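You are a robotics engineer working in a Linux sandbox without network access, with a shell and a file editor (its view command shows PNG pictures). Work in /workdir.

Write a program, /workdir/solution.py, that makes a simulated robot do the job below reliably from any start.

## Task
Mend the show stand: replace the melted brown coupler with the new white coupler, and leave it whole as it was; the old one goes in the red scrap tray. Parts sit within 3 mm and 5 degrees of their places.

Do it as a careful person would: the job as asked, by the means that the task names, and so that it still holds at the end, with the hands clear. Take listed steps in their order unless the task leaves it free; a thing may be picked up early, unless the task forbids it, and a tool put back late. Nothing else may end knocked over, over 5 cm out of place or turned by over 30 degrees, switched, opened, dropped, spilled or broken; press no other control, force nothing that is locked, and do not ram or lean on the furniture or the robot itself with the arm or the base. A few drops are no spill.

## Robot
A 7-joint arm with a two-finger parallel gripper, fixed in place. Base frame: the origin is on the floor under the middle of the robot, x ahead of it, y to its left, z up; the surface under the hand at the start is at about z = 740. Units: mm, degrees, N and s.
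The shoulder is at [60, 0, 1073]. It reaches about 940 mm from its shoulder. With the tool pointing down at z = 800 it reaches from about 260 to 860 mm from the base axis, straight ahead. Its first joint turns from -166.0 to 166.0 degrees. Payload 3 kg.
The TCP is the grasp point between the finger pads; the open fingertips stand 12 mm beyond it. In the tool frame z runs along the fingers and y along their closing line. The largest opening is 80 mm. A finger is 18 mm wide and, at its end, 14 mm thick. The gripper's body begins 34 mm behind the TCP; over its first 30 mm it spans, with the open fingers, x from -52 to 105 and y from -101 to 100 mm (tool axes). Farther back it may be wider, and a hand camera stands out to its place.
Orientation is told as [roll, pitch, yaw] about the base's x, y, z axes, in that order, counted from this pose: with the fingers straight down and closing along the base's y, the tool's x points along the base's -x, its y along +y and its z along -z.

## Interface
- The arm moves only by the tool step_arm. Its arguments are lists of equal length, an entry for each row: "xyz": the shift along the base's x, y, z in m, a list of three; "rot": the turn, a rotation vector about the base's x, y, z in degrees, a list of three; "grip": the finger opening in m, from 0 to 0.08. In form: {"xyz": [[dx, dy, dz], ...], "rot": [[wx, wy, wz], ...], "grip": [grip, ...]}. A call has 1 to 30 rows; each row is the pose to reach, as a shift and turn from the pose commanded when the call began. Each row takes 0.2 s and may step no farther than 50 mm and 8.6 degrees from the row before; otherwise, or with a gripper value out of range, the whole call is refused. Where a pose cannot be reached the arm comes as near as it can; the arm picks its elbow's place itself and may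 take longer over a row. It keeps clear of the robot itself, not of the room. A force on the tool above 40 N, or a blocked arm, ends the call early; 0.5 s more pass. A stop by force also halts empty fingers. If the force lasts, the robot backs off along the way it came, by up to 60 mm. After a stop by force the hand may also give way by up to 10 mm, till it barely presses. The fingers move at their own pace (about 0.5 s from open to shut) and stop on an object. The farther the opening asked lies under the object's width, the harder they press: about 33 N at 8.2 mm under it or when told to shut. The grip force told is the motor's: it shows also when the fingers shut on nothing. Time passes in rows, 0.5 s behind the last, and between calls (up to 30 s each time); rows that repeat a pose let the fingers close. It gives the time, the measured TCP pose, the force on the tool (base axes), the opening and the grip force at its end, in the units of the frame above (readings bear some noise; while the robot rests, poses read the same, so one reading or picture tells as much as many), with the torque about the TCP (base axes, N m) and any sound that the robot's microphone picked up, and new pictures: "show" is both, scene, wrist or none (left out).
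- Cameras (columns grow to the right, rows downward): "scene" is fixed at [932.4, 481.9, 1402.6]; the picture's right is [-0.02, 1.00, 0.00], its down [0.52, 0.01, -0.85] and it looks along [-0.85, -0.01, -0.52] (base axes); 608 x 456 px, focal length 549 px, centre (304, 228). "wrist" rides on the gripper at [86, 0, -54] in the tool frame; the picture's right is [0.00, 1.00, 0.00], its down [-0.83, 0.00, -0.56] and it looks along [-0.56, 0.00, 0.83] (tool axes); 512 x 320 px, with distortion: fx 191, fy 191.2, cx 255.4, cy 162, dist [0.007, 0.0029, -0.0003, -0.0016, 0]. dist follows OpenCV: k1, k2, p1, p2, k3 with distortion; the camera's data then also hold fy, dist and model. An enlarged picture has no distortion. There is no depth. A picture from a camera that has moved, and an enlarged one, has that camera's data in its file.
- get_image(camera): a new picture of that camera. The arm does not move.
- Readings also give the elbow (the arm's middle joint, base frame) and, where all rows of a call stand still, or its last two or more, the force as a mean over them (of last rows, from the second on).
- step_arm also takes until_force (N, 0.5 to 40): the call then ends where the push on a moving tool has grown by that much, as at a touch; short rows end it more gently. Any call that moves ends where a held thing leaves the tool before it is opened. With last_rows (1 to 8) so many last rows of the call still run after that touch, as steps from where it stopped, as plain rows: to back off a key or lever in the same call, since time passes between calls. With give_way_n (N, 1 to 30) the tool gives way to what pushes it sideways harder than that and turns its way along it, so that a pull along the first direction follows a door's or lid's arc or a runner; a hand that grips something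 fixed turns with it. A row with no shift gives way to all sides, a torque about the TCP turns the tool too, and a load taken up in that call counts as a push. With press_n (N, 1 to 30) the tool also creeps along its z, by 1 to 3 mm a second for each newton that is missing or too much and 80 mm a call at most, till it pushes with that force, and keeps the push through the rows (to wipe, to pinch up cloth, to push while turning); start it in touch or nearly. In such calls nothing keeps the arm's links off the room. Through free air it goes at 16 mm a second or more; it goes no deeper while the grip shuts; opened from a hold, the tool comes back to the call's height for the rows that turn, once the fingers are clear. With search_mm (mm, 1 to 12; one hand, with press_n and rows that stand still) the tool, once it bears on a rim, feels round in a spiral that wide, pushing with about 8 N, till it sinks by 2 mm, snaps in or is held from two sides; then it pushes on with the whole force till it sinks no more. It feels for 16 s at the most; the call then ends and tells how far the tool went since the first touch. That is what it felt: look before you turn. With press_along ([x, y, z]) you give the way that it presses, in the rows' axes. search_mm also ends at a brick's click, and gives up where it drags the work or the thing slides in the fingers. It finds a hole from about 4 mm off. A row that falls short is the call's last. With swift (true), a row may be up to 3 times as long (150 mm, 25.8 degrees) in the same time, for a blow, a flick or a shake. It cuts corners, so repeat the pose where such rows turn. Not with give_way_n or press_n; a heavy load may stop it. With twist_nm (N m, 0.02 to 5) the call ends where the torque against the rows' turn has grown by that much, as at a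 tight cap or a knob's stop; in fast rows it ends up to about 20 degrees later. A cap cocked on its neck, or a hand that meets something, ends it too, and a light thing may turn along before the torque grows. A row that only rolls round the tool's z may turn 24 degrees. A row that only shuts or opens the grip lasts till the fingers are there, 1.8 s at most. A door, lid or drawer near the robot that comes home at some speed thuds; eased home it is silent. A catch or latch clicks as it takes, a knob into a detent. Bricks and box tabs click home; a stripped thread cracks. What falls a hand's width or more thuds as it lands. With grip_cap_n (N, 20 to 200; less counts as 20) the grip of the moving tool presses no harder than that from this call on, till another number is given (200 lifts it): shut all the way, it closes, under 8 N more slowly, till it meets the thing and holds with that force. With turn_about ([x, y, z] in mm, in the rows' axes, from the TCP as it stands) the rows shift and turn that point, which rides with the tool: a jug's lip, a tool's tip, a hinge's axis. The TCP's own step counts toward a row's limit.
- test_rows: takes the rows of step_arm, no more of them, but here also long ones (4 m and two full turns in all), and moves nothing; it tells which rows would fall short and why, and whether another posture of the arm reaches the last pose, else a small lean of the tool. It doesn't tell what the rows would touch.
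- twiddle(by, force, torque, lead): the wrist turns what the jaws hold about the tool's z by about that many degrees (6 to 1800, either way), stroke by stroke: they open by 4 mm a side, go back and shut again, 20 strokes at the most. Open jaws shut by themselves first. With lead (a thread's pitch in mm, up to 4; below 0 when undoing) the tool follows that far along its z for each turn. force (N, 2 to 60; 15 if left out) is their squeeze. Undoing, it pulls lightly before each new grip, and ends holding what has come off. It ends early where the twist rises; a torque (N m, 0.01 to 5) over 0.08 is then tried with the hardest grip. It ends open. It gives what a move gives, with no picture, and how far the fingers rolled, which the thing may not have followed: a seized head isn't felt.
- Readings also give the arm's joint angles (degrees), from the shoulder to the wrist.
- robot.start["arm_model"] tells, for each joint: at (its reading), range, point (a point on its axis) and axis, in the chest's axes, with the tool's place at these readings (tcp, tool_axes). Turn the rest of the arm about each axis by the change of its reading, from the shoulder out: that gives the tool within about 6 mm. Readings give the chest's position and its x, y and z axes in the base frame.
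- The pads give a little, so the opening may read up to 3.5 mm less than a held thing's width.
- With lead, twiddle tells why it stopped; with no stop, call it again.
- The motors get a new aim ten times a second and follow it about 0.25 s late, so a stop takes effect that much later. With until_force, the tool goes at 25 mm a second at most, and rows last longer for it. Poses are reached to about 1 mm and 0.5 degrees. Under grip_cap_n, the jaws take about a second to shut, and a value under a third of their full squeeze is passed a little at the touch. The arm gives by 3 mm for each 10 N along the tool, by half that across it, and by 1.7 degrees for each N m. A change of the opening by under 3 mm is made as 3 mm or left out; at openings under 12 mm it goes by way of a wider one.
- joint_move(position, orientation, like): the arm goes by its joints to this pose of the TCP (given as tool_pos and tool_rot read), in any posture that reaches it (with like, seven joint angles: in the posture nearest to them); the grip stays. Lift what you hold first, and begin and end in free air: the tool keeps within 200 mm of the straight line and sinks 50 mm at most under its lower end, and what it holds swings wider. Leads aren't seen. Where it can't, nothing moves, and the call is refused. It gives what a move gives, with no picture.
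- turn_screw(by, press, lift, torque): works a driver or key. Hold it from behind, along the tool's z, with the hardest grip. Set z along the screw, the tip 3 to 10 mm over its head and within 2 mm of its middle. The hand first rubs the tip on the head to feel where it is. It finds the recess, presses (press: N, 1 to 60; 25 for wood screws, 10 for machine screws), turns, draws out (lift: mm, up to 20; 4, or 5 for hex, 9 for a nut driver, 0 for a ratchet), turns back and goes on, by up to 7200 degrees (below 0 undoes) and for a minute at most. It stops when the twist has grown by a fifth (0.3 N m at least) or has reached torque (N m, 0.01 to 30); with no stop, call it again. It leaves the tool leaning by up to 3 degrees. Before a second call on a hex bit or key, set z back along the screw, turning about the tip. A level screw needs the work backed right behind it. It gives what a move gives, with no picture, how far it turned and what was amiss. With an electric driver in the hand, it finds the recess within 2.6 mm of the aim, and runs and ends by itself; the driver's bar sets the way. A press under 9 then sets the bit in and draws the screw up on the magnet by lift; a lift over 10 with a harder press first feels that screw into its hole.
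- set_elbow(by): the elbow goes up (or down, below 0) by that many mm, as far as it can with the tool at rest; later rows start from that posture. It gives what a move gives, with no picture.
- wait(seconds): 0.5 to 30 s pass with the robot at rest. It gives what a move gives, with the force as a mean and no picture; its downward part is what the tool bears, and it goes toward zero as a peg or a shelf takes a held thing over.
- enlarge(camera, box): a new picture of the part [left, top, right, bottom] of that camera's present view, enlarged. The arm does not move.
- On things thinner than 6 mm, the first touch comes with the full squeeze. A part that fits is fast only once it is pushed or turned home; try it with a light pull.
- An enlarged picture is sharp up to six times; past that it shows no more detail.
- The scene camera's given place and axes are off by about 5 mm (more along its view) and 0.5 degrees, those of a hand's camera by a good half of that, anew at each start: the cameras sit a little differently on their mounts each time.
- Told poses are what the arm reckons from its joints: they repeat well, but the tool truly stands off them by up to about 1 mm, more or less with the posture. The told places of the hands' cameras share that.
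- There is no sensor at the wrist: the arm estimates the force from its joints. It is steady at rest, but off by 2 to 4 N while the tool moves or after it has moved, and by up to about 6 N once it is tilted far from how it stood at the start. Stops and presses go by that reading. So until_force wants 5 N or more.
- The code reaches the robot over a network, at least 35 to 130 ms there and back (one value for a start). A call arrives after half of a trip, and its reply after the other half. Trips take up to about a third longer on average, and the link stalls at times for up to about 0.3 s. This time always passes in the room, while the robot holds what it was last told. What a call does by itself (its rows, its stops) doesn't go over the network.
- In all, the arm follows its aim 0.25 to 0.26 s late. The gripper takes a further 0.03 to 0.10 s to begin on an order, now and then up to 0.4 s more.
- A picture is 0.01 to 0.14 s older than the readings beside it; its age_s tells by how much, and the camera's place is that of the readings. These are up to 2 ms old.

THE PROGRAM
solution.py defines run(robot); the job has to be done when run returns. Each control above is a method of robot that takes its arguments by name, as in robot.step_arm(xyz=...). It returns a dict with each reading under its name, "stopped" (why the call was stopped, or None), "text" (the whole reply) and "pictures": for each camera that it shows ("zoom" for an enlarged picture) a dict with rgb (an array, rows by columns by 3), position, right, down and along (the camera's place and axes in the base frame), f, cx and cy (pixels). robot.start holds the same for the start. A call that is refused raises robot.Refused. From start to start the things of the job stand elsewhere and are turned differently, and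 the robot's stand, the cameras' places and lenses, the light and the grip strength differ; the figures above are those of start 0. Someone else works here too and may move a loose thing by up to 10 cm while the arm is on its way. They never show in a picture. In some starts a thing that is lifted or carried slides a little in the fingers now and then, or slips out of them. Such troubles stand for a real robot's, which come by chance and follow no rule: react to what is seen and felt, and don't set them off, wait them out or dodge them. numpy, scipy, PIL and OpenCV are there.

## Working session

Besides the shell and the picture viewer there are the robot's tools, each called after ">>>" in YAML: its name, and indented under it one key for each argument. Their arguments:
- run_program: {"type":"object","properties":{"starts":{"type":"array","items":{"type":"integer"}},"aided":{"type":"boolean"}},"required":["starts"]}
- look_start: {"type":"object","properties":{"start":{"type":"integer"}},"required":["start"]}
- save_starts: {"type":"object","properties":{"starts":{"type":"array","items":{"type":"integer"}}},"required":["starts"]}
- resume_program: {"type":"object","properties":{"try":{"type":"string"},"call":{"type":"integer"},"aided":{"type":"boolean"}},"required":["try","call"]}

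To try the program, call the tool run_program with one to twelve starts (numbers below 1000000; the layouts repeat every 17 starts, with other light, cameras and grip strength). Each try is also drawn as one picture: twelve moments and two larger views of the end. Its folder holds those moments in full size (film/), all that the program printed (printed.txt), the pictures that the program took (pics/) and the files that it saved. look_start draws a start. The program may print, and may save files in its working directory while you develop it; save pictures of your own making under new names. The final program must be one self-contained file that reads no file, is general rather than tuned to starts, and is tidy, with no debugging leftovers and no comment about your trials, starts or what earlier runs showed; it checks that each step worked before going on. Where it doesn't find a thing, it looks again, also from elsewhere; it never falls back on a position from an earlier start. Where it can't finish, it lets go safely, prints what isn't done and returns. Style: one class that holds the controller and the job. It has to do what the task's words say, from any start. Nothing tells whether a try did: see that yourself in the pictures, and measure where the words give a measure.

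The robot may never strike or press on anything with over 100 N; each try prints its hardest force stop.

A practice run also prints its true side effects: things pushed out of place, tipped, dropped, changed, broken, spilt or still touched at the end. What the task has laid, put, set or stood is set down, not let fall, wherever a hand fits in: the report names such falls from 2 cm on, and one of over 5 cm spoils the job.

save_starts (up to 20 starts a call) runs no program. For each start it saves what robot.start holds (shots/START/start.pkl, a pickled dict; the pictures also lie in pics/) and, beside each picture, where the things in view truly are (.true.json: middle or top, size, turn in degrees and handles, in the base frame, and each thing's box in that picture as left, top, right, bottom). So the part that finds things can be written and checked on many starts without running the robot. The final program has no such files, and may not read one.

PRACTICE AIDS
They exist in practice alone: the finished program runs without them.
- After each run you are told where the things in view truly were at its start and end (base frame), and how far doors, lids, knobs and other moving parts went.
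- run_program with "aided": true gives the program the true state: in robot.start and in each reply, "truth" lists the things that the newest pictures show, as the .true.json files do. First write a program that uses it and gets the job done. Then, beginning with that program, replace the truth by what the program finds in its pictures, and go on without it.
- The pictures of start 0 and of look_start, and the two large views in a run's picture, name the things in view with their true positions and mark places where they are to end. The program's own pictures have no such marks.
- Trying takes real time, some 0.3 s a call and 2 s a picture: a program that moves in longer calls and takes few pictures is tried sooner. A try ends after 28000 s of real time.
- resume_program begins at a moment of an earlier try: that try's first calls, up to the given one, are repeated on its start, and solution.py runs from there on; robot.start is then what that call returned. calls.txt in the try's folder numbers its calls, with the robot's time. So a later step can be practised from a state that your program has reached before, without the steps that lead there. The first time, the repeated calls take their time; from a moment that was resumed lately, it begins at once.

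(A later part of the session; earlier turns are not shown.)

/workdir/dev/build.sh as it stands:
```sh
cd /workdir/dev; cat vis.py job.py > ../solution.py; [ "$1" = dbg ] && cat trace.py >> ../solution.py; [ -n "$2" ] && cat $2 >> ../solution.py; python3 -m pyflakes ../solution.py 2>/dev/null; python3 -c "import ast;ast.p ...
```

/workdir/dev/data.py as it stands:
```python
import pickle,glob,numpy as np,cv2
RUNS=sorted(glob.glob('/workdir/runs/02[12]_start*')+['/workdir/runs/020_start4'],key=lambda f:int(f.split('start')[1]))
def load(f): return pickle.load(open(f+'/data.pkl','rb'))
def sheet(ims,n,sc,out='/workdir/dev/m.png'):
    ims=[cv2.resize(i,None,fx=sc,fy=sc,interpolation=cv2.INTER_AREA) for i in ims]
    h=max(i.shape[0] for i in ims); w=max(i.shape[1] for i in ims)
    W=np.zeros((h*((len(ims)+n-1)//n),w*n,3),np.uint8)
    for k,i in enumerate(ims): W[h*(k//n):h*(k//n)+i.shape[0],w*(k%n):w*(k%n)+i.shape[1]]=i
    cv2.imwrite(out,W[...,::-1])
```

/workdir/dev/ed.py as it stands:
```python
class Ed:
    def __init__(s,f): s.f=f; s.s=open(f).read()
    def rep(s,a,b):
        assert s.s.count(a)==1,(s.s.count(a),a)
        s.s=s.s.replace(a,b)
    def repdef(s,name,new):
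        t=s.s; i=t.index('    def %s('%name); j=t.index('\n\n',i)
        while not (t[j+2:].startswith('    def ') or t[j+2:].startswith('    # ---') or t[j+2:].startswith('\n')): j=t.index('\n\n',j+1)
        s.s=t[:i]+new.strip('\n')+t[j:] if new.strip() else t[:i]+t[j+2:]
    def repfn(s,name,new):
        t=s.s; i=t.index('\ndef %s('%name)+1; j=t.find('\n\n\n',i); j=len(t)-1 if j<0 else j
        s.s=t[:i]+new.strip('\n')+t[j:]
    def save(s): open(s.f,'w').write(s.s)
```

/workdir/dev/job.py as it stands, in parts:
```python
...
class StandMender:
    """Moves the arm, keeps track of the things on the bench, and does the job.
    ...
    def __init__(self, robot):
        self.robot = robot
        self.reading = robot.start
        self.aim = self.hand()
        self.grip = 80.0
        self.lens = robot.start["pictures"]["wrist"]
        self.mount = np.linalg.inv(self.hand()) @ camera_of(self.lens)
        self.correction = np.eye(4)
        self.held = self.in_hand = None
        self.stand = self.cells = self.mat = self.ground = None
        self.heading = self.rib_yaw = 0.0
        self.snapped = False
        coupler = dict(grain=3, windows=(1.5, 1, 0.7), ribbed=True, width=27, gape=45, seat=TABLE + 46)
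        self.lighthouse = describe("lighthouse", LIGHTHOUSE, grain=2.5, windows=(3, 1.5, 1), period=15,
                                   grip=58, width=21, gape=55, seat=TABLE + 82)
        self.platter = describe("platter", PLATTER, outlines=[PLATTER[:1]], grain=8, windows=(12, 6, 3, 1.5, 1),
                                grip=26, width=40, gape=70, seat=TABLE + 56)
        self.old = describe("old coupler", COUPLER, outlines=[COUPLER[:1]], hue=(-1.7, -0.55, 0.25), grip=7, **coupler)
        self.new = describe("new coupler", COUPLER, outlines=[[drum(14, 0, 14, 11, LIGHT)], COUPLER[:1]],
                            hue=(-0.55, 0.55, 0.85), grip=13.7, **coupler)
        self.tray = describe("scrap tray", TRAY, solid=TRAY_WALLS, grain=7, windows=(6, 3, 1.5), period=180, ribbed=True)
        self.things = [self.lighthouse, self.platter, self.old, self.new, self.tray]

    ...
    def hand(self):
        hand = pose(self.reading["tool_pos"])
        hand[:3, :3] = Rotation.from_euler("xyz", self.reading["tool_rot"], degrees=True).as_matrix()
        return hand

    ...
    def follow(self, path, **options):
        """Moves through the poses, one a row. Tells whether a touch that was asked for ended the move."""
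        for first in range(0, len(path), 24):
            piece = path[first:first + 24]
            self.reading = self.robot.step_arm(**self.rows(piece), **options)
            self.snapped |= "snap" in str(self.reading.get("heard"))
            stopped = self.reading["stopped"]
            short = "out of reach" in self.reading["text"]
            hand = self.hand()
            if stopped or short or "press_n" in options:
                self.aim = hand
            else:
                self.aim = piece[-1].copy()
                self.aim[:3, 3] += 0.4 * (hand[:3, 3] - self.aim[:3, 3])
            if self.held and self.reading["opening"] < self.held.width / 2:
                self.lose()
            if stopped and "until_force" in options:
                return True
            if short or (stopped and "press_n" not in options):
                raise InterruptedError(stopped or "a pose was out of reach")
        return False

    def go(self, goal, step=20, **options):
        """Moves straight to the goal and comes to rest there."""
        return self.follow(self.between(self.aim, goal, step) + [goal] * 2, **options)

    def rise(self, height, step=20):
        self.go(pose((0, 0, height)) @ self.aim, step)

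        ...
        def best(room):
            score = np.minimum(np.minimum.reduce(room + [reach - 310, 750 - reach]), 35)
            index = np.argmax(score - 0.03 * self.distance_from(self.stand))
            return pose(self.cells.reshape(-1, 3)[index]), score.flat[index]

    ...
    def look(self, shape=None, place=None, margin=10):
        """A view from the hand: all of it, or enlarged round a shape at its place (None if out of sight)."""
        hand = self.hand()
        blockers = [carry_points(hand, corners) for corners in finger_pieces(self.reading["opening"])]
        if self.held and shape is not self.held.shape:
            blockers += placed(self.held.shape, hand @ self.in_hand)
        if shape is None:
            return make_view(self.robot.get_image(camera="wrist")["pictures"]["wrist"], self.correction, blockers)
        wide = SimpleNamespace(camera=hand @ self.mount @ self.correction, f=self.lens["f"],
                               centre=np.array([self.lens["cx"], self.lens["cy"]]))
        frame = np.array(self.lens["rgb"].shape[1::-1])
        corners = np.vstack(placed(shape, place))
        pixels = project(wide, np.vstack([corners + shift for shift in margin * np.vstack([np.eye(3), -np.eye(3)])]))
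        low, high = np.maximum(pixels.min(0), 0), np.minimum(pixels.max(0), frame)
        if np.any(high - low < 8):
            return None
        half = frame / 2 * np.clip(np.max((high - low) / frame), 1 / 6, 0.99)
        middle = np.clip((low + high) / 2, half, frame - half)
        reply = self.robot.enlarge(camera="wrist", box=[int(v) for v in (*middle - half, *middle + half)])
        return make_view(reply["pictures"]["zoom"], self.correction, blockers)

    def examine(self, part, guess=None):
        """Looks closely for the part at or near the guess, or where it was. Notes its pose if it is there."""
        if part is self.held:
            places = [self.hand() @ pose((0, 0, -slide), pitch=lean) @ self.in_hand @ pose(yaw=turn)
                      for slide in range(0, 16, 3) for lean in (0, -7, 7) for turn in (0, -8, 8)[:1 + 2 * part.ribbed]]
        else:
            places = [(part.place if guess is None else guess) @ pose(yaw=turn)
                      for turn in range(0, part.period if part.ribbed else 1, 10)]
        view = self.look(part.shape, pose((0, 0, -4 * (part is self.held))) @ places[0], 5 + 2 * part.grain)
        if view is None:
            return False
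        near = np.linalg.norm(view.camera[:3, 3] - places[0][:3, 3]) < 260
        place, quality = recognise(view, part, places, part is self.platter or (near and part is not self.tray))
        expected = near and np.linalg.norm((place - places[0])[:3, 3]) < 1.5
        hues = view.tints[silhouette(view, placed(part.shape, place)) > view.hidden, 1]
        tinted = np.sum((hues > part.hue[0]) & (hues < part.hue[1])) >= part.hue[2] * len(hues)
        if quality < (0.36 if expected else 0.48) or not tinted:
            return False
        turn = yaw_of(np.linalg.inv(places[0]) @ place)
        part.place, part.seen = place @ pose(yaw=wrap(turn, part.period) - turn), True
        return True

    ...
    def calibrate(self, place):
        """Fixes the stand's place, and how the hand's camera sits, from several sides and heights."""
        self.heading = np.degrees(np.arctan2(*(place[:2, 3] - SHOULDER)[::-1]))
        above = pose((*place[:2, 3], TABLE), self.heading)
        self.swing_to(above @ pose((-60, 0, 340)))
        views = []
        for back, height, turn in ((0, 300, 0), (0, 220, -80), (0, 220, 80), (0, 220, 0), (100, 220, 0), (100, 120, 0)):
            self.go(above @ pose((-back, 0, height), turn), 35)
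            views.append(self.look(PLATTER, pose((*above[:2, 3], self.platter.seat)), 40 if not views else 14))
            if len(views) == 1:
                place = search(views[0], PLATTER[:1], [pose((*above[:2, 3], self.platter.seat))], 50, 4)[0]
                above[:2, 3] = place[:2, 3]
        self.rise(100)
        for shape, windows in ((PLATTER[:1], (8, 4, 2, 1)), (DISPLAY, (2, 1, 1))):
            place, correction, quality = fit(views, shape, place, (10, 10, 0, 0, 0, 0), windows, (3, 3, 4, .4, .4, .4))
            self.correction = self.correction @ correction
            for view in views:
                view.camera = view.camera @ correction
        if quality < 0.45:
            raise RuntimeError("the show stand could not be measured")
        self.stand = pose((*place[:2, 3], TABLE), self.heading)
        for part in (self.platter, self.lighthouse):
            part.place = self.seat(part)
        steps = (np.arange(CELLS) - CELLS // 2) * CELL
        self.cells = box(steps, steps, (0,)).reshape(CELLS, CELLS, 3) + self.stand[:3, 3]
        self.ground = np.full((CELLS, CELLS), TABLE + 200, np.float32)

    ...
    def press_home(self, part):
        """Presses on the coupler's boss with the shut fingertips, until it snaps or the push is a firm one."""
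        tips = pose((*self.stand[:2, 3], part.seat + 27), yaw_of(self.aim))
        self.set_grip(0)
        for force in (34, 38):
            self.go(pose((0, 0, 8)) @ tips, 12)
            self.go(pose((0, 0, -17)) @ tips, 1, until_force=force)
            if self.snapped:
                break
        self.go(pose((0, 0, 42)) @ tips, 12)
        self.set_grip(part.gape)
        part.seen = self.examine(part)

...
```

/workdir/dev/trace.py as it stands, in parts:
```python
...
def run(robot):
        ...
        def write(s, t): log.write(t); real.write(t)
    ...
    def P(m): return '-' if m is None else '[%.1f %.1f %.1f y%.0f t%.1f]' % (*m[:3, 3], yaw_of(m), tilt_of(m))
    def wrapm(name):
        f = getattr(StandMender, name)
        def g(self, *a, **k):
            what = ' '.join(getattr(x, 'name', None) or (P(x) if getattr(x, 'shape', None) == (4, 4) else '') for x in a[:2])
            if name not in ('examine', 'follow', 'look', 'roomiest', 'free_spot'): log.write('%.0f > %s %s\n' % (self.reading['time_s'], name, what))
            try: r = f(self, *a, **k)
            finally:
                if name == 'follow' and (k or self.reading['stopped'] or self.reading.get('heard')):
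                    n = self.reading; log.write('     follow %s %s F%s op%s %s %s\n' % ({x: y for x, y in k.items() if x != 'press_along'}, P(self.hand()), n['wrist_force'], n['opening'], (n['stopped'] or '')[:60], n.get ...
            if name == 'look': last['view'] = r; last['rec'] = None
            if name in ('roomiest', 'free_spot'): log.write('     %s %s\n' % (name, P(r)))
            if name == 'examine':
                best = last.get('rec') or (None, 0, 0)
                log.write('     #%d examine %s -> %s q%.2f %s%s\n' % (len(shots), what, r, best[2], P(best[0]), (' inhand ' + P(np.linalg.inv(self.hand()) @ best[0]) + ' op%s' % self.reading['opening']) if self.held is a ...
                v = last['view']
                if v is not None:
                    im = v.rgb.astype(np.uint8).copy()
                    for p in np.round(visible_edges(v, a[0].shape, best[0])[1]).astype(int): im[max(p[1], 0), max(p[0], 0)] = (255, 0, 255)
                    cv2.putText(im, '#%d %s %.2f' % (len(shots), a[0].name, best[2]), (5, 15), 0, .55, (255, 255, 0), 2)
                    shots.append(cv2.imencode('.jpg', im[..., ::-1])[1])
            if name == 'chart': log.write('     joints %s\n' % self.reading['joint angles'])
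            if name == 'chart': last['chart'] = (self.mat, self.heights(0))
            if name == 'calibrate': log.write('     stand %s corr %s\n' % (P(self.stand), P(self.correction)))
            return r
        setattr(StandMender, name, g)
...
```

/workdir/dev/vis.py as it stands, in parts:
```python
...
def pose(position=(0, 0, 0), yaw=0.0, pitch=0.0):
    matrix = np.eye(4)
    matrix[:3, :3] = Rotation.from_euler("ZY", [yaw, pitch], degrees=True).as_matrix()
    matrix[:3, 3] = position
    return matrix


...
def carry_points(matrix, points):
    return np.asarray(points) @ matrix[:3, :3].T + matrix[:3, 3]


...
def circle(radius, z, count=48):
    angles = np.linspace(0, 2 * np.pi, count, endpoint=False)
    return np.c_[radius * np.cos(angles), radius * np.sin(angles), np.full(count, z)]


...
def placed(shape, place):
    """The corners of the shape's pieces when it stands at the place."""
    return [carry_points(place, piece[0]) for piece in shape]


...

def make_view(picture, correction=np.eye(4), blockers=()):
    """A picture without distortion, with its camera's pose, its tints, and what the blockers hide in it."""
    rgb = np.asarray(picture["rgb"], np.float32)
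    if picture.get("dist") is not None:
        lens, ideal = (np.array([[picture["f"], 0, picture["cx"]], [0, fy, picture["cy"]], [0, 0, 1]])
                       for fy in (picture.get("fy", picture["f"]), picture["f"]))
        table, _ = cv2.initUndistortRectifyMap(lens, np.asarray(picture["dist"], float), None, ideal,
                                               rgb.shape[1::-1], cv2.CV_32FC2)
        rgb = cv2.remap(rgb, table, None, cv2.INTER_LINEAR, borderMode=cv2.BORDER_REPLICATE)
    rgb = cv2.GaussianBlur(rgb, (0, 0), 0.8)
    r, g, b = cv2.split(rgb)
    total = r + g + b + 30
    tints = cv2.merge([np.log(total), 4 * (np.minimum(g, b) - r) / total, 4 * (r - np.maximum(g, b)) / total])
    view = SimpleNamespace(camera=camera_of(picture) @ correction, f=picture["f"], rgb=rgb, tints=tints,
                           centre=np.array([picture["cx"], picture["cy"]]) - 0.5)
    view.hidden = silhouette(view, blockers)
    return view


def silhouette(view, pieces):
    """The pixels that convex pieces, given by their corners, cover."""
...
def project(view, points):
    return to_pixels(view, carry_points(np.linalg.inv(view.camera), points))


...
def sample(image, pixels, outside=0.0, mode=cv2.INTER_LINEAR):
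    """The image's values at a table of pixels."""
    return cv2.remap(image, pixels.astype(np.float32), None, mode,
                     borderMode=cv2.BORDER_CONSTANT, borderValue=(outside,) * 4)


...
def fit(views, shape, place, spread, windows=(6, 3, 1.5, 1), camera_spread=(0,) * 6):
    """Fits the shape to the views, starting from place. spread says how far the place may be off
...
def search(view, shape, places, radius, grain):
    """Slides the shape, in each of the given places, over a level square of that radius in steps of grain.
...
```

```bash
cd /workdir/dev; for s in 210 211; do grep -A16 "> push_on" ../runs/029_start$s/log.txt | grep -E "follow|examine|roomiest" | cut -c1-230; done; grep -B6 -A12 "#7 " ../runs/029_start205/log.txt | cut -c1-170;  grep -B8 -A30 "> lose" ../runs/029_start205/log.txt | cut -c1-170; python3 - <<'P'
import pickle,cv2,numpy as np,re
from data import sheet
def sh(r,i): return cv2.imdecode(pickle.load(open(f'../runs/{r}/trace.pkl','rb'))['shots'][i],1)[...,::-1]
sheet([sh('029_start203',17),sh('029_start203',18),sh('029_start203',27),sh('029_start203',48),sh('029_start205',7),sh('029_start205',8),sh('029_start205',55),sh('029_start205',56)],4,0.9)
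P
```

```text
     roomiest [601.3 445.6 799.5 y62 t0.0]
     #37 examine new coupler -> True q0.66 [601.7 444.2 810.3 y-46 t2.2] inhand [-0.8 -0.4 -13.1 y-108 t2.2] op26.7
     follow {'until_force': 6} [601.7 446.2 808.1 y63 t0.1] F[-0.6, -0.3, 2.2] op26.7 stopped in row 6: the force on the tool changed by as much a 
     follow {'press_n': 10, 'search_mm': 3} [601.4 445.8 800.7 y63 t0.1] F[0.1, 1.1, 3.8] op26.7 stopped in row 5: it sank and bears again, or is held from t 
     follow {'press_n': 2} [601.6 445.7 802.0 y63 t0.1] F[0.1, 1.4, 2.2] op26.7  
     #38 examine new coupler -> True q0.75 [602.0 445.8 786.8 y-45 t0.3]
     follow {'until_force': 34} [602.3 445.5 813.8 y63 t0.1] F[-1.3, -0.3, 7.3] op0.0 stopped in row 2: the force on the tool passed its limit at  
     #39 examine new coupler -> True q0.72 [601.9 445.8 785.8 y-45 t0.5]
     #40 examine lighthouse -> True q0.67 [391.9 486.3 740.2 y40 t0.8]
     #41 examine platter -> True q0.95 [437.3 316.3 743.1 y40 t0.8]
     roomiest [60.1 689.5 799.5 y149 t0.0]
     #37 examine new coupler -> True q0.67 [59.6 689.7 810.2 y119 t0.7] inhand [0.3 0.2 -13.5 y-30 t0.7] op27.0
     follow {'until_force': 6} [60.0 689.7 801.1 y149 t0.1] F[1.1, -2.6, -0.3] op27.0 stopped in row 8: the force on the tool changed by as much a 
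     #38 examine new coupler -> True q0.56 [59.6 689.7 787.6 y120 t0.7]
     follow {'until_force': 34} [59.4 692.0 813.1 y149 t0.1] F[-0.2, -2.5, 4.6] op0.0 stopped in row 2: the force on the tool passed its limit at  
     #39 examine new coupler -> True q0.67 [59.5 690.0 785.8 y120 t0.4]
     #40 examine lighthouse -> True q0.81 [-105.5 561.0 739.7 y90 t0.3]
     #41 examine platter -> True q0.93 [60.0 482.3 743.7 y90 t0.6]
     #42 examine old coupler -> True q0.76 [245.0 712.0 743.7 y5 t0.4]
     #43 examine scrap tray -> True q0.79 [245.4 713.0 740.0 y180 t0.0]
40 > offer [-4.5 510.3 740.0 y81 t0.0] 
     roomiest [-4.8 510.2 799.3 y81 t0.0]
     #6 examine lighthouse -> True q0.83 [-4.7 510.4 760.2 y81 t1.5] inhand [-0.2 -0.4 -59.3 y0 t1.4] op20.2
46 > lower [-4.5 510.3 740.0 y81 t0.0] 
     follow {'until_force': 6} [-5.1 510.3 800.3 y81 t0.2] F[-0.7, -2.6, -1.0] op20.2 stopped in row 6: the force on the tool changed by as much a 
50 > release 
     #7 examine lighthouse -> False q0.05 [-8.7 516.4 741.0 y81 t1.5]
53 > survey lighthouse
     #8 examine lighthouse -> False q0.18 [-10.3 516.6 741.0 y81 t1.5]
57 > seek lighthouse 
     #9 examine lighthouse [-29.9 515.2 740.0 y81 t0.0] -> True q0.85 [-28.8 514.5 740.0 y81 t0.0]
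     #10 examine new coupler -> True q0.71 [307.3 577.2 740.0 y111 t0.0]
     #11 examine scrap tray -> True q0.79 [307.1 676.5 740.0 y92 t0.0]
59 > chart 
     joints [77.7, 21.8, 4.2, 84.9, -1.4, 98.2, 0.7]
     #12 examine lighthouse -> True q0.78 [-29.0 514.2 740.0 y81 t0.0]
63 > bring platter 
63 > survey platter
     #13 examine lighthouse -> True q0.78 [-28.7 514.7 740.0 y81 t0.0]
     roomiest [96.4 443.0 766.1 y96 t0.0]
     #51 examine platter -> True q0.90 [95.9 443.2 739.8 y81 t0.2]
     follow {'until_force': 9} [95.7 443.8 765.5 y96 t0.2] F[-1.7, -0.9, -2.6] op69.9  
     #52 examine platter -> True q0.85 [96.0 443.3 739.8 y81 t0.2]
200 > take platter
     #53 examine platter -> True q0.83 [96.4 443.3 754.1 y81 t0.2] inhand [-0.7 -0.3 -25.8 y-15 t0.1] op39.8
204 > offer [160.5 640.3 796.0 y81 t0.0] 
     roomiest [160.1 640.9 821.8 y96 t0.0]
206 > lose 
Trying again: the platter slipped out of the fingers
208 > back_off 
210 > survey platter
     #54 examine lighthouse -> True q0.79 [-28.9 514.7 740.0 y81 t0.0]
     #55 examine platter -> False q0.17 [102.8 488.4 807.8 y81 t7.5]
213 > seek platter 
     #56 examine platter [110.0 477.0 740.0 y81 t0.0] -> True q0.87 [107.0 476.6 742.6 y81 t0.6]
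     #57 examine old coupler -> True q0.76 [306.0 673.9 743.6 y78 t0.5]
     #58 examine scrap tray -> True q0.63 [306.4 676.4 740.0 y92 t0.0]
215 > chart 
     joints [71.4, 22.4, 12.0, 84.6, -3.8, 98.8, 2.5]
215 > pick platter
     roomiest [107.2 476.4 768.6 y81 t0.0]
     #59 examine platter -> True q0.87 [106.6 475.6 739.9 y81 t0.2]
     follow {'until_force': 9} [106.2 475.9 765.7 y81 t0.2] F[-2.2, -0.8, -2.1] op69.9  
     #60 examine platter -> True q0.88 [106.7 475.5 739.9 y81 t0.2]
223 > take platter
     #61 examine platter -> True q0.86 [106.7 475.6 754.3 y81 t0.3] inhand [-0.0 -0.2 -25.7 y0 t0.3] op39.6
226 > offer [160.5 640.3 796.0 y81 t0.0] 
     roomiest [160.3 640.3 821.7 y81 t0.0]
     #62 examine platter -> True q0.80 [160.9 640.2 819.8 y81 t0.3] inhand [-0.2 -0.2 -25.7 y0 t0.3] op39.6
232 > lower [160.5 640.3 796.0 y81 t0.0] 
     follow {'until_force': 6} [160.4 641.1 821.5 y81 t0.1] F[0.3, 0.2, -0.9] op39.6 stopped in row 9: the force on the tool changed by as much a 
     #63 examine platter -> True q0.84 [161.0 640.7 795.8 y81 t0.2] inhand [-0.2 -0.7 -25.7 y0 t0.3] op39.6
236 > release 
     #64 examine platter -> True q0.83 [160.6 640.8 796.0 y81 t0.3]
239 > bring lighthouse 
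239 > survey lighthouse
     #65 examine lighthouse -> True q0.80 [-29.0 514.8 740.0 y81 t0.0]
     #66 examine old coupler -> True q0.77 [305.8 673.9 743.6 y78 t0.5]
```

View /workdir/dev/m.png

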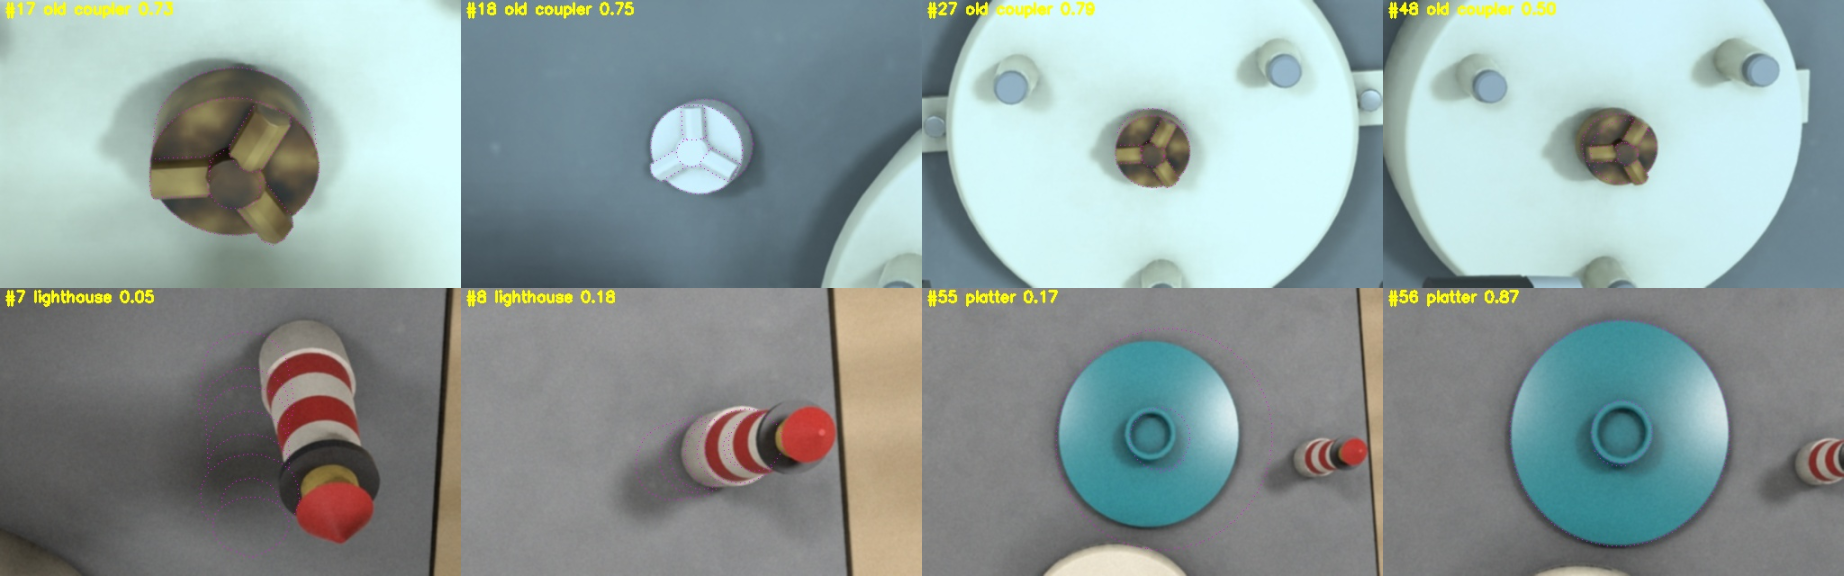

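```bash
cd /workdir/dev; python3 - <<'P'
from ed import Ed
e=Ed('vis.py')
e.rep('''def make_view(picture, correction=np.eye(4), blockers=()):
    """A picture without distortion, with its camera's pose, its tints, and what the blockers hide in it."""
    rgb = np.asarray(picture["rgb"], np.float32)
''','''def make_view(picture, correction=np.eye(4), blockers=(), cast=1):
    """A picture without distortion and colour cast, with its camera's pose, its tints, and what the blockers hide."""
    rgb = (np.asarray(picture["rgb"]) / cast).astype(np.float32)
''')
e.repfn('recognise','''
def recognise(view, part, places, doubt):
    """The part's pose in a close view, at the first of the places or else near any of them, and how well the
    view bears it out. Its height and lean stay those of that place, unless others fit better by more than doubt."""
    def refine(start):
        resting, _, quality = fit([view], part.shape, start, (6, 6, 0, 0, 0, 10 * part.ribbed), part.windows[-3:])
        free, _, better = fit([view], part.shape, resting, (4, 4, 4, 4, 4, 10 * part.ribbed), part.windows)
        return (free, better, better - doubt) if better - doubt > quality else (resting, quality, quality)

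    place, quality, merit = refine(places[0])
    if quality < 0.66:
        rivals = [refine(start) for start in search(view, part.shape, places, 3 * part.grain, part.grain / 3)[:4]]
        place, quality, _ = max([(place, quality, merit + 0.03)] + rivals, key=lambda result: result[2])
    return place, quality
''')
e.save()
e=Ed('job.py')
e.rep("        self.correction = np.eye(4)\n","        self.correction, self.cast = np.eye(4), 1\n")
e.rep('''            return make_view(self.robot.get_image(camera="wrist")["pictures"]["wrist"], self.correction, blockers)''',
'''            picture = self.robot.get_image(camera="wrist")["pictures"]["wrist"]
            return make_view(picture, self.correction, blockers, self.cast)''')
e.rep('["zoom"], self.correction, blockers)','["zoom"], self.correction, blockers, self.cast)')
e.rep("part is self.platter or (near and part is not self.tray))","1 if part is self.tray else 0.05 if near else 0.2)")
e.rep('''        self.rise(100)
        for shape, windows in''','''        self.rise(100)
        view = self.look()
        grey = np.nanmedian(sample(view.rgb, project(view, carry_points(above, circle(150, 0)))[None], np.nan)[0], axis=0)
        self.cast = grey / grey.mean()
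        for shape, windows in''')
e.rep('''range(0, len(path), 24):
            piece = path[first:first + 24]''','''range(0, len(path), 30):
            piece = path[first:first + 30]''')
e.rep("self.go(pose((0, 0, 8)) @ tips, 12)","self.go(pose((0, 0, 7)) @ tips, 12)")
e.save()
e=Ed('trace.py')
e.rep("""(' inhand ' + P(""","""hue(a[0], best[0]) + (' inhand ' + P(""")
e.rep("    def wrapm(name):","""    def hue(part, place):
        v = last['view']
        if v is None or 'coupler' not in part.name: return ''
        h = v.tints[silhouette(v, placed(part.shape, place)) > v.hidden, 1]
        return ' hue %.2f %.2f %.2f' % tuple(np.percentile(h, (7, 25, 93))) if len(h) else ''
    def wrapm(name):""")
e.rep("corr %s\\n' % (P(self.stand), P(self.correction))","corr %s cast %s\\n' % (P(self.stand), P(self.correction), np.round(self.cast, 2))")
e.rep("im = v.rgb.astype(np.uint8).copy()","im = v.rgb.clip(0, 255).astype(np.uint8).copy()")
e.save()
P
cat > inject.py <<'E'


# ---- development fault injection
import random as _random
FAULT = %s
_follow, _travel, _mend = StandMender.follow, StandMender.travel, StandMender.mend
def _inj_mend(self):
    self._rng = _random.Random(str(self.reading['tool_pos']) + str(self.lens['rgb'].sum()))
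    self._todo = {k: self._rng.uniform(*v) for k, v in FAULT.items()}; self._count = {}; self._arm = None
    _mend(self)
def _inj_travel(self, goal):
    if self.held:
        n = self._count[self.held.name] = self._count.get(self.held.name, 0) + 1
        self._arm = self._todo.pop('%%s%%d' %% (self.held.name[:3], n), None)
    _travel(self, goal)
def _inj_follow(self, path, **k):
    if self._arm is not None and self.held:
        cut = max(1, min(int(self._arm * len(path)), len(path) - 3)); self._arm = None
        if cut > 20: _follow(self, path[:cut - 10]); path = path[cut - 10:]; cut = 10
        rows = self.rows(path[:cut + 3] + [path[cut + 2]] * 2)
        rows['grip'] = [0.0] * (cut - 1) + [(self.held.width + 5) / 1000] * 6
        self.reading = self.robot.step_arm(**rows); self.aim = self.hand()
        print('INJECTED drop of', self.held.name, self.reading['tool_pos'])
        return _follow(self, [self.aim] * 5)
    return _follow(self, path, **k)
StandMender.follow, StandMender.travel, StandMender.mend = _inj_follow, _inj_travel, _inj_mend
E
cat > inj.sh <<'E'
# usage: sh inj.sh "{'pla1':(.2,.7)}"   keys: lig/pla/old/new + number of the carry
cd /workdir/dev; python3 -c "import sys;open('inj_tmp.py','w').write(open('inject.py').read() % sys.argv[1])" "$1"; sh build.sh dbg inj_tmp.py
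E
sh inj.sh "{'old1':(.05,.9),'new1':(.2,1)}"
```

```text
1084 ../solution.py
```

>>> run_program:
  starts: [203,212,213,214,215,216,217,218]

```text
start 203: the program ran to its end; ended at 271 s after 246 calls; force stops 0; side effects: show worn was dropped, not set down; picture: runs/030_start203/film.png
truly, at the start (base frame, mm): new white coupler middle [228.0, 526.0, 747.0], turned -94.0 degrees; teal platter middle [110.0, 590.0, 814.0], turned 0.0 degrees; model lighthouse middle [110.0, 590.0, 866.0], turned 0.0 degrees; scrap tray top [295.0, 612.0, 744.0], turned 0.0 degrees; red scrap tray middle [295.0, 612.0, 755.0], turned 0.0 degrees; black plug middle [464.0, 533.0, 746.0], turned 0.0 degrees
truly, at the end (base frame, mm): teal platter middle [111.0, 591.0, 814.0], turned 0.0 degrees; model lighthouse middle [111.0, 591.0, 866.0], turned 0.0 degrees; melted brown coupler middle [281.0, 626.0, 751.0], turned 1.0 degrees; scrap tray top [295.0, 612.0, 744.0], turned 0.0 degrees; red scrap tray middle [295.0, 612.0, 755.0], turned 0.0 degrees; show stand leaflet middle [153.0, 861.0, 873.0], turned -15.0 degrees
INJECTED drop of old coupler [297.4, 612.7, 832.2]
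Trying again: the old coupler slipped out of the fingers
INJECTED drop of new coupler [174.1, 554.8, 828.8]
Trying again: the new coupler slipped out of the fingers
The stand is mended.

start 212: the program ran to its end; ended at 276 s after 239 calls; force stops 1, the hardest at 40 N; side effects: show worn was dropped, not set down; picture: runs/030_start212/film.png
truly, at the start (base frame, mm): new white coupler middle [329.0, 507.0, 747.0], turned 124.0 degrees; teal platter middle [210.0, 590.0, 814.0], turned 0.0 degrees; model lighthouse middle [210.0, 590.0, 866.0], turned 0.0 degrees; scrap tray top [451.0, 507.0, 744.0], turned -94.0 degrees
truly, at the end (base frame, mm): new white coupler middle [329.0, 507.0, 747.0], turned 124.0 degrees; teal platter middle [210.0, 381.0, 757.0], turned 0.0 degrees; model lighthouse middle [45.0, 460.0, 784.0], turned 0.0 degrees; melted brown coupler middle [387.0, 529.0, 747.0], turned -37.0 degrees; scrap tray top [451.0, 507.0, 744.0], turned -94.0 degrees; red scrap tray middle [451.0, 507.0, 755.0], turned -94.0 degrees; black plug middle [564.0, 533.0, 746.0], turned 0.0 degrees; black plug middle [607.0, 533.0, 746.0], turned 0.0 degrees; black lead middle [585.0, 645.0, 743.0]; yellow plug middle [649.0, 533.0, 746.0], turned 0.0 degrees; show stand leaflet middle [273.0, 863.0, 873.0], turned 6.0 degrees; yellow plug middle [692.0, 533.0, 746.0], turned 0.0 degrees; yellow lead middle [670.0, 645.0, 743.0]
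Trying again: stopped in row 1: the force on the tool passed its limit at 40 N (the readings are from after the stop); the commanded pose is now the measured one
INJECTED drop of old coupler [440.9, 510.4, 827.4]
Trying again: the old coupler slipped out of the fingers
Trying again: the fingers met something on their way to the old coupler
Trying again: the fingers met something on their way to the old coupler
Trying again: the fingers met something on their way to the old coupler
Trying again: the fingers met something on their way to the old coupler
Trying again: the fingers met something on their way to the old coupler
Trying again: the fingers met something on their way to the old coupler
Trying again: the fingers met something on their way to the old coupler
Stopped: the old coupler could not be brought to its place. Not done: put the old coupler in the tray, push the new coupler on, put the platter back, put the lighthouse back, check the tray.

start 213: the program ran to its end; ended at 244 s after 218 calls; force stops 0; side effects: none; picture: runs/030_start213/film.png
truly, at the start (base frame, mm): new white coupler middle [352.0, 667.0, 747.0], turned -123.0 degrees; teal platter middle [210.0, 590.0, 814.0], turned 0.0 degrees; model lighthouse middle [210.0, 590.0, 866.0], turned 0.0 degrees; scrap tray top [462.0, 496.0, 744.0], turned -47.0 degrees
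truly, at the end (base frame, mm): new white coupler middle [352.0, 667.0, 747.0], turned -123.0 degrees; teal platter middle [211.0, 380.0, 757.0], turned -1.0 degrees; model lighthouse middle [45.0, 460.0, 784.0], turned 0.0 degrees; melted brown coupler middle [331.0, 546.0, 747.0], turned 0.0 degrees; scrap tray top [462.0, 496.0, 744.0], turned -47.0 degrees; red scrap tray middle [462.0, 496.0, 755.0], turned -47.0 degrees; show stand leaflet middle [297.0, 829.0, 873.0], turned 2.0 degrees; black plug middle [564.0, 533.0, 746.0], turned 0.0 degrees; black lead middle [585.0, 645.0, 743.0]
INJECTED drop of old coupler [353.1, 538.4, 827.1]
Trying again: the old coupler slipped out of the fingers
Trying again: the fingers met something on their way to the old coupler
Trying again: the fingers met something on their way to the old coupler
Trying again: the fingers met something on their way to the old coupler
Trying again: the fingers met something on their way to the old coupler
Trying again: the fingers met something on their way to the old coupler
Trying again: the fingers met something on their way to the old coupler
Trying again: the fingers met something on their way to the old coupler
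Stopped: the old coupler could not be brought to its place. Not done: put the old coupler in the tray, push the new coupler on, put the platter back, put the lighthouse back, check the tray.

start 214: the program ran to its end; ended at 163 s after 173 calls; force stops 0; side effects: none; picture: runs/030_start214/film.png
truly, at the start (base frame, mm): new white coupler middle [325.0, 595.0, 747.0], turned -147.0 degrees; teal platter middle [160.0, 590.0, 814.0], turned 0.0 degrees; model lighthouse middle [160.0, 590.0, 866.0], turned 0.0 degrees; scrap tray top [311.0, 446.0, 744.0], turned -91.0 degrees; red scrap tray middle [311.0, 446.0, 755.0], turned -91.0 degrees
truly, at the end (base frame, mm): new white coupler middle [325.0, 595.0, 747.0], turned -147.0 degrees; teal platter middle [161.0, 380.0, 757.0], turned 0.0 degrees; model lighthouse middle [-5.0, 459.0, 784.0], turned 0.0 degrees; melted brown coupler middle [177.0, 492.0, 747.0], turned 9.0 degrees; scrap tray top [311.0, 446.0, 744.0], turned -91.0 degrees; red scrap tray middle [311.0, 446.0, 755.0], turned -91.0 degrees; black plug middle [514.0, 533.0, 746.0], turned 0.0 degrees; black plug middle [557.0, 533.0, 746.0], turned 0.0 degrees; black lead middle [535.0, 645.0, 743.0]; yellow plug middle [599.0, 533.0, 746.0], turned 0.0 degrees
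INJECTED drop of old coupler [236.5, 517.7, 826.9]
Trying again: the old coupler slipped out of the fingers
Stopped: the old coupler is nowhere to be seen. Not done: put the old coupler in the tray, push the new coupler on, put the platter back, put the lighthouse back, check the tray.

start 215: the program ran to its end; ended at 304 s after 269 calls; force stops 0; side effects: show worn was dropped, not set down; picture: runs/030_start215/film.png
truly, at the start (base frame, mm): new white coupler middle [311.0, 438.0, 747.0], turned -75.0 degrees; teal platter middle [160.0, 640.0, 814.0], turned 0.0 degrees; model lighthouse middle [160.0, 640.0, 866.0], turned 0.0 degrees; scrap tray top [372.0, 648.0, 744.0], turned -81.0 degrees
truly, at the end (base frame, mm): new white coupler middle [311.0, 438.0, 747.0], turned -75.0 degrees; teal platter middle [610.0, 411.0, 757.0], turned 21.0 degrees; model lighthouse middle [476.0, 504.0, 784.0], turned 2.0 degrees; melted brown coupler middle [264.0, 613.0, 747.0], turned 3.0 degrees; scrap tray top [372.0, 648.0, 744.0], turned -81.0 degrees; red scrap tray middle [372.0, 648.0, 755.0], turned -81.0 degrees; show stand leaflet middle [193.0, 919.0, 873.0], turned -11.0 degrees; black lead middle [535.0, 695.0, 743.0]; yellow plug middle [599.0, 583.0, 746.0], turned 0.0 degrees
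Trying again: the platter slipped out of the fingers
INJECTED drop of old coupler [289.7, 646.0, 827.5]
Trying again: the old coupler slipped out of the fingers
Trying again: the fingers met something on their way to the old coupler
Trying again: the fingers met something on their way to the old coupler
Trying again: the fingers met something on their way to the old coupler
Trying again: the fingers met something on their way to the old coupler
Trying again: the fingers met something on their way to the old coupler
Trying again: the fingers met something on their way to the old coupler
Trying again: the fingers met something on their way to the old coupler
Stopped: the old coupler could not be brought to its place. Not done: put the old coupler in the tray, push the new coupler on, put the platter back, put the lighthouse back, check the tray.

start 216: the program ran to its end; ended at 246 s after 229 calls; force stops 0; side effects: none; picture: runs/030_start216/film.png
truly, at the start (base frame, mm): new white coupler middle [184.0, 479.0, 747.0], turned 40.0 degrees; teal platter middle [110.0, 640.0, 814.0], turned 0.0 degrees; model lighthouse middle [110.0, 640.0, 866.0], turned 0.0 degrees; scrap tray top [339.0, 617.0, 744.0], turned -59.0 degrees; red scrap tray middle [339.0, 617.0, 755.0], turned -59.0 degrees
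truly, at the end (base frame, mm): new white coupler middle [184.0, 479.0, 747.0], turned 40.0 degrees; teal platter middle [-20.0, 475.0, 757.0], turned 0.0 degrees; model lighthouse middle [355.0, 434.0, 784.0], turned 0.0 degrees; melted brown coupler middle [234.0, 627.0, 747.0], turned 41.0 degrees; scrap tray top [339.0, 617.0, 744.0], turned -59.0 degrees; red scrap tray middle [339.0, 617.0, 755.0], turned -59.0 degrees; show stand leaflet middle [190.0, 900.0, 873.0], turned -9.0 degrees; black plug middle [464.0, 583.0, 746.0], turned 0.0 degrees; black lead middle [485.0, 695.0, 743.0]; black plug middle [506.0, 583.0, 746.0], turned 0.0 degrees; yellow plug middle [549.0, 583.0, 746.0], turned 0.0 degrees; yellow lead middle [570.0, 695.0, 743.0]; yellow plug middle [591.0, 583.0, 746.0], turned 0.0 degrees
INJECTED drop of old coupler [248.3, 626.1, 827.2]
Trying again: the old coupler slipped out of the fingers
Trying again: the fingers met something on their way to the old coupler
Trying again: the fingers met something on their way to the old coupler
Trying again: the fingers met something on their way to the old coupler
Trying again: the fingers met something on their way to the old coupler
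Trying again: the fingers met something on their way to the old coupler
Trying again: the fingers met something on their way to the old coupler
Trying again: the fingers met something on their way to the old coupler
Stopped: the old coupler could not be brought to its place. Not done: put the old coupler in the tray, push the new coupler on, put the platter back, put the lighthouse back, check the tray.

start 217: the program ran to its end; ended at 258 s after 255 calls; force stops 0; side effects: show worn was dropped, not set down; picture: runs/030_start217/film.png
truly, at the start (base frame, mm): new white coupler middle [289.0, 728.0, 747.0], turned -15.0 degrees; teal platter middle [160.0, 690.0, 814.0], turned 0.0 degrees; model lighthouse middle [160.0, 690.0, 866.0], turned 0.0 degrees; scrap tray top [411.0, 631.0, 744.0], turned 132.0 degrees; red scrap tray middle [411.0, 631.0, 755.0], turned 132.0 degrees
truly, at the end (base frame, mm): new white coupler middle [289.0, 728.0, 747.0], turned -15.0 degrees; teal platter middle [160.0, 481.0, 757.0], turned 0.0 degrees; model lighthouse middle [-4.0, 560.0, 784.0], turned 0.0 degrees; melted brown coupler middle [257.0, 640.0, 747.0], turned -46.0 degrees; scrap tray top [411.0, 631.0, 744.0], turned 132.0 degrees; red scrap tray middle [411.0, 631.0, 755.0], turned 132.0 degrees; show stand leaflet middle [177.0, 922.0, 873.0], turned 1.0 degrees; black plug middle [514.0, 633.0, 746.0], turned 0.0 degrees; black plug middle [557.0, 633.0, 746.0], turned 0.0 degrees; black lead middle [535.0, 745.0, 743.0]
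INJECTED drop of old coupler [298.0, 657.5, 827.4]
Trying again: the old coupler slipped out of the fingers
Trying again: the fingers met something on their way to the old coupler
Trying again: the fingers met something on their way to the old coupler
Trying again: the fingers met something on their way to the old coupler
Trying again: the fingers met something on their way to the old coupler
Trying again: the fingers met something on their way to the old coupler
Trying again: the fingers met something on their way to the old coupler
Trying again: the fingers met something on their way to the old coupler
Stopped: the old coupler could not be brought to its place. Not done: put the old coupler in the tray, push the new coupler on, put the platter back, put the lighthouse back, check the tray.

start 218: the program ran to its end; ended at 276 s after 297 calls; force stops 0; side effects: none; picture: runs/030_start218/film.png
truly, at the start (base frame, mm): new white coupler middle [148.0, 521.0, 747.0], turned -10.0 degrees; teal platter middle [60.0, 690.0, 814.0], turned 0.0 degrees; model lighthouse middle [60.0, 690.0, 866.0], turned 0.0 degrees; scrap tray top [312.0, 587.0, 744.0], turned -104.0 degrees
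truly, at the end (base frame, mm): new white coupler middle [86.0, 640.0, 787.0], turned 1.0 degrees; teal platter middle [-70.0, 526.0, 757.0], turned 0.0 degrees; model lighthouse middle [366.0, 420.0, 784.0], turned 0.0 degrees; melted brown coupler middle [313.0, 586.0, 751.0], turned 9.0 degrees; scrap tray top [312.0, 587.0, 744.0], turned -104.0 degrees; red scrap tray middle [312.0, 587.0, 755.0], turned -104.0 degrees; black plug middle [414.0, 633.0, 746.0], turned 0.0 degrees; black plug middle [457.0, 633.0, 746.0], turned 0.0 degrees; black lead middle [435.0, 745.0, 743.0]; yellow plug middle [499.0, 633.0, 746.0], turned 0.0 degrees; show stand leaflet middle [90.0, 953.0, 873.0], turned -1.0 degrees
INJECTED drop of old coupler [313.0, 586.4, 832.3]
Trying again: the old coupler slipped out of the fingers
INJECTED drop of new coupler [66.1, 678.9, 828.3]
Trying again: the new coupler slipped out of the fingers
Stopped: the new coupler is nowhere to be seen. Not done: push the new coupler on, put the platter back, put the lighthouse back, check the tray.
```

```bash
cd /workdir/dev; grep -h "stand .*cast" ../runs/030_*/log.txt | sed 's/.*cast//' | tr '\n' ' '; echo; grep -h "True.*hue" ../runs/030_*/log.txt | python3 -c "
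import sys,re,numpy as np
R={'old':[],'new':[]}
for l in sys.stdin: R[re.search('examine (\w+)',l)[1]].append(list(map(float,re.search('hue (\S+) (\S+) (\S+)',l).groups())))
for k,v in R.items(): v=np.array(v); print(k,len(v),v.min(0),v.max(0))"; grep -B10 -A3 "Trying again: stopped" ../runs/030_start212/log.txt | cut -c1-190; echo; grep -E "free_spot|lose|seek|platter" ../runs/030_start215/log.txt | head -40 | cut -c1-150; grep -h free_spot ../runs/030_start21[68]/log.txt;  grep -A25 "> lose" ../runs/030_start214/log.txt | cut -c1-150
```

```text
 [0.82 1.04 1.13]  [0.93 1.04 1.03]  [0.97 1.02 1.01]  [0.95 1.02 1.03]  [1.01 1.02 0.97]  [0.95 1.01 1.05]  [1.01 1.02 0.96]  [0.97 1.03 1.  ] 
old 10 [-1.01 -0.96 -0.34] [-0.89 -0.79 -0.25]
new 4 [-0.23 -0.22 -0.16] [-0.2  -0.17 -0.1 ]
69 > take platter
     #14 examine platter -> True q0.96 [209.9 589.1 817.9 y75 t0.0] inhand [-0.6 -0.3 -26.3 y0 t0.2] op39.1
     free_spot [210.2 379.7 740.0 y-0 t0.0]
74 > offer [210.2 379.7 740.0 y75 t0.0] 
     roomiest [210.1 380.3 766.3 y75 t0.0]
     #15 examine platter -> True q0.90 [210.2 379.9 759.8 y75 t0.5] inhand [-0.6 -0.0 -26.3 y0 t0.2] op39.1
80 > lower [210.2 379.7 740.0 y75 t0.0] 
     follow {'until_force': 6} [210.4 381.0 766.1 y75 t0.4] F[-1.2, -0.5, 3.6] op39.1 stopped in row 6: the force on the tool changed by as much a 
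83 > release 
     follow {} [210.6 381.3 766.5 y75 t0.4] F[-0.4, -0.1, 1.2] op55.9 stopped in row 1: the force on the tool passed its limit at  
Trying again: stopped in row 1: the force on the tool passed its limit at 40 N (the readings are from after the stop); the commanded pose is now the measured one
84 > back_off 
86 > survey platter
     #16 examine lighthouse -> True q0.85 [44.1 460.3 739.2 y75 t0.4]

26 > seek new coupler 
26 > seek scrap tray 
     free_spot [29.7 475.0 740.0 y-0 t0.0]
     free_spot [474.7 505.0 740.0 y-0 t0.0]
57 > bring platter 
57 > survey platter
     #9 examine platter -> True q0.79 [159.3 639.9 796.0 y81 t0.0]
64 > pick platter
     #12 examine platter -> True q0.80 [159.8 639.7 796.0 y81 t0.0]
     #13 examine platter -> True q0.87 [159.8 639.8 796.0 y81 t0.0]
72 > take platter
     #14 examine platter -> True q0.90 [159.4 639.6 818.0 y81 t0.0] inhand [-0.3 0.2 -25.9 y0 t0.1] op39.5
     free_spot [29.7 475.0 740.0 y-0 t0.0]
78 > lose 
Trying again: the platter slipped out of the fingers
82 > survey platter
     #16 examine platter -> False q0.03 [120.8 590.3 822.8 y81 t0.2]
85 > seek platter 
     #17 examine platter [129.2 527.4 740.0 y81 t0.0] -> False q0.33 [128.9 528.4 740.0 y81 t0.0]
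     #18 examine platter [505.2 647.4 740.0 y81 t0.0] -> False q0.05 [505.1 648.2 740.0 y81 t0.0]
     #19 examine platter [33.2 223.4 740.0 y81 t0.0] -> False q0.02 [33.7 224.0 740.0 y81 t0.0]
     #22 examine platter -> False q0.02 [121.3 589.8 822.8 y81 t0.2]
88 > seek platter 
     #23 examine platter [129.2 527.4 740.0 y81 t0.0] -> False q0.29 [129.3 528.2 740.0 y81 t0.0]
     #24 examine platter [329.2 895.4 740.0 y81 t0.0] -> False q0.38 [314.5 894.1 739.4 y81 t2.4]
     #25 examine platter [505.2 671.4 740.0 y81 t0.0] -> False q0.10 [509.5 689.5 740.0 y81 t0.0]
88 > locate platter
91 > seek platter 
     #26 examine platter [129.2 535.4 740.0 y81 t0.0] -> True q0.66 [130.7 528.5 760.9 y81 t5.0]
91 > pick platter
     #27 examine platter -> True q0.87 [130.9 526.2 760.0 y81 t17.7]
     #28 examine platter -> True q0.82 [131.1 525.7 759.4 y81 t19.1]
     #29 examine platter -> True q0.80 [131.1 525.9 759.4 y81 t19.1]
104 > take platter
     #30 examine platter -> True q0.75 [130.8 526.2 780.4 y81 t19.3] inhand [1.1 0.3 -27.0 y1 t1.7] op40.0
     free_spot [609.7 410.0 740.0 y-0 t0.0]
     #31 examine platter -> True q0.89 [609.9 410.3 760.2 y81 t1.9] inhand [1.3 0.1 -26.4 y1 t1.7] op40.0
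     #32 examine platter -> True q0.90 [610.0 410.3 740.3 y81 t0.2]
     #35 examine platter -> True q0.67 [609.5 411.9 740.3 y81 t0.2]
157 > lose 
     free_spot [-20.0 474.9 740.0 y-0 t0.0]
     free_spot [355.0 434.9 740.0 y-0 t0.0]
     free_spot [-20.0 474.9 740.0 y-0 t0.0]
     free_spot [-69.4 524.4 740.0 y-0 t0.0]
     free_spot [365.6 419.4 740.0 y-0 t0.0]
     free_spot [-69.4 524.4 740.0 y-0 t0.0]
108 > lose 
Trying again: the old coupler slipped out of the fingers
110 > back_off 
112 > survey old coupler
     #26 examine lighthouse -> True q0.70 [-4.3 459.4 740.0 y81 t0.7]
     #27 examine platter -> True q0.81 [160.8 380.4 739.9 y81 t0.1]
     #28 examine old coupler -> False q0.08 [226.7 525.2 820.0 y74 t2.2]
115 > seek old coupler 
     #29 examine old coupler [325.9 594.8 740.0 y-23 t0.0] -> False q0.82 [325.2 594.6 740.0 y-27 t0.0]
     #30 examine old coupler [148.9 234.8 740.0 y-23 t0.0] -> False q0.34 [146.7 242.8 740.0 y-18 t0.0]
     #31 examine old coupler [-22.1 459.8 740.0 y-23 t0.0] -> True q0.49 [-11.2 458.6 741.2 y13 t7.4]
     #32 examine new coupler -> True q0.81 [325.3 594.7 740.0 y93 t0.0]
     #33 examine scrap tray -> True q0.79 [312.0 444.8 740.0 y90 t0.0]
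118 > chart 
     joints [74.4, 12.5, 6.7, 98.4, -1.4, 94.4, 0.9]
118 > pick old coupler
     roomiest [-12.0 458.7 748.2 y36 t7.4]
     #34 examine old coupler -> False q0.21 [-4.0 458.0 741.1 y90 t7.4]
123 > back_off 
126 > seek old coupler 
     #35 examine old coupler [30.8 473.6 740.0 y13 t0.0] -> False q0.28 [34.9 477.7 742.7 y85 t2.9]
     #36 examine old coupler [12.8 467.6 740.0 y13 t0.0] -> False q0.28 [12.6 464.8 740.8 y83 t5.1]
     #37 examine old coupler [54.8 488.6 740.0 y13 t0.0] -> False q0.29 [43.8 481.9 740.4 y48 t7.2]
126 > locate old coupler
131 > seek old coupler 
     #38 examine old coupler [3.8 491.6 740.0 y13 t0.0] -> False q0.24 [4.2 491.2 740.0 y12 t0.0]<string>:4: SyntaxWarning: invalid escape sequence '\w'
<string>:4: SyntaxWarning: invalid escape sequence '\S'
```

```bash
cd /workdir/dev; python3 - <<'P'
import pickle,cv2,numpy as np,glob
from data import sheet
ims=[]
for s in (212,214,215,218):
    f=sorted(glob.glob(f'../runs/030_start{s}/pics/*wrist.png'))
    t=[x for x in f]; ims.append(cv2.imread(t[-6 if s in(214,218) else -1])[...,::-1])
for s in (215,216,218,212):
    m,h=pickle.load(open(f'../runs/030_start{s}/trace.pkl','rb'))['chart']
    im=np.dstack([np.clip((h-740)*2,0,255),m*120,m*0]).astype(np.uint8)[::-1]
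    ims.append(cv2.resize(im,(320,320),interpolation=0))
sheet(ims,4,0.9)
P
```

```text
(no output)
```

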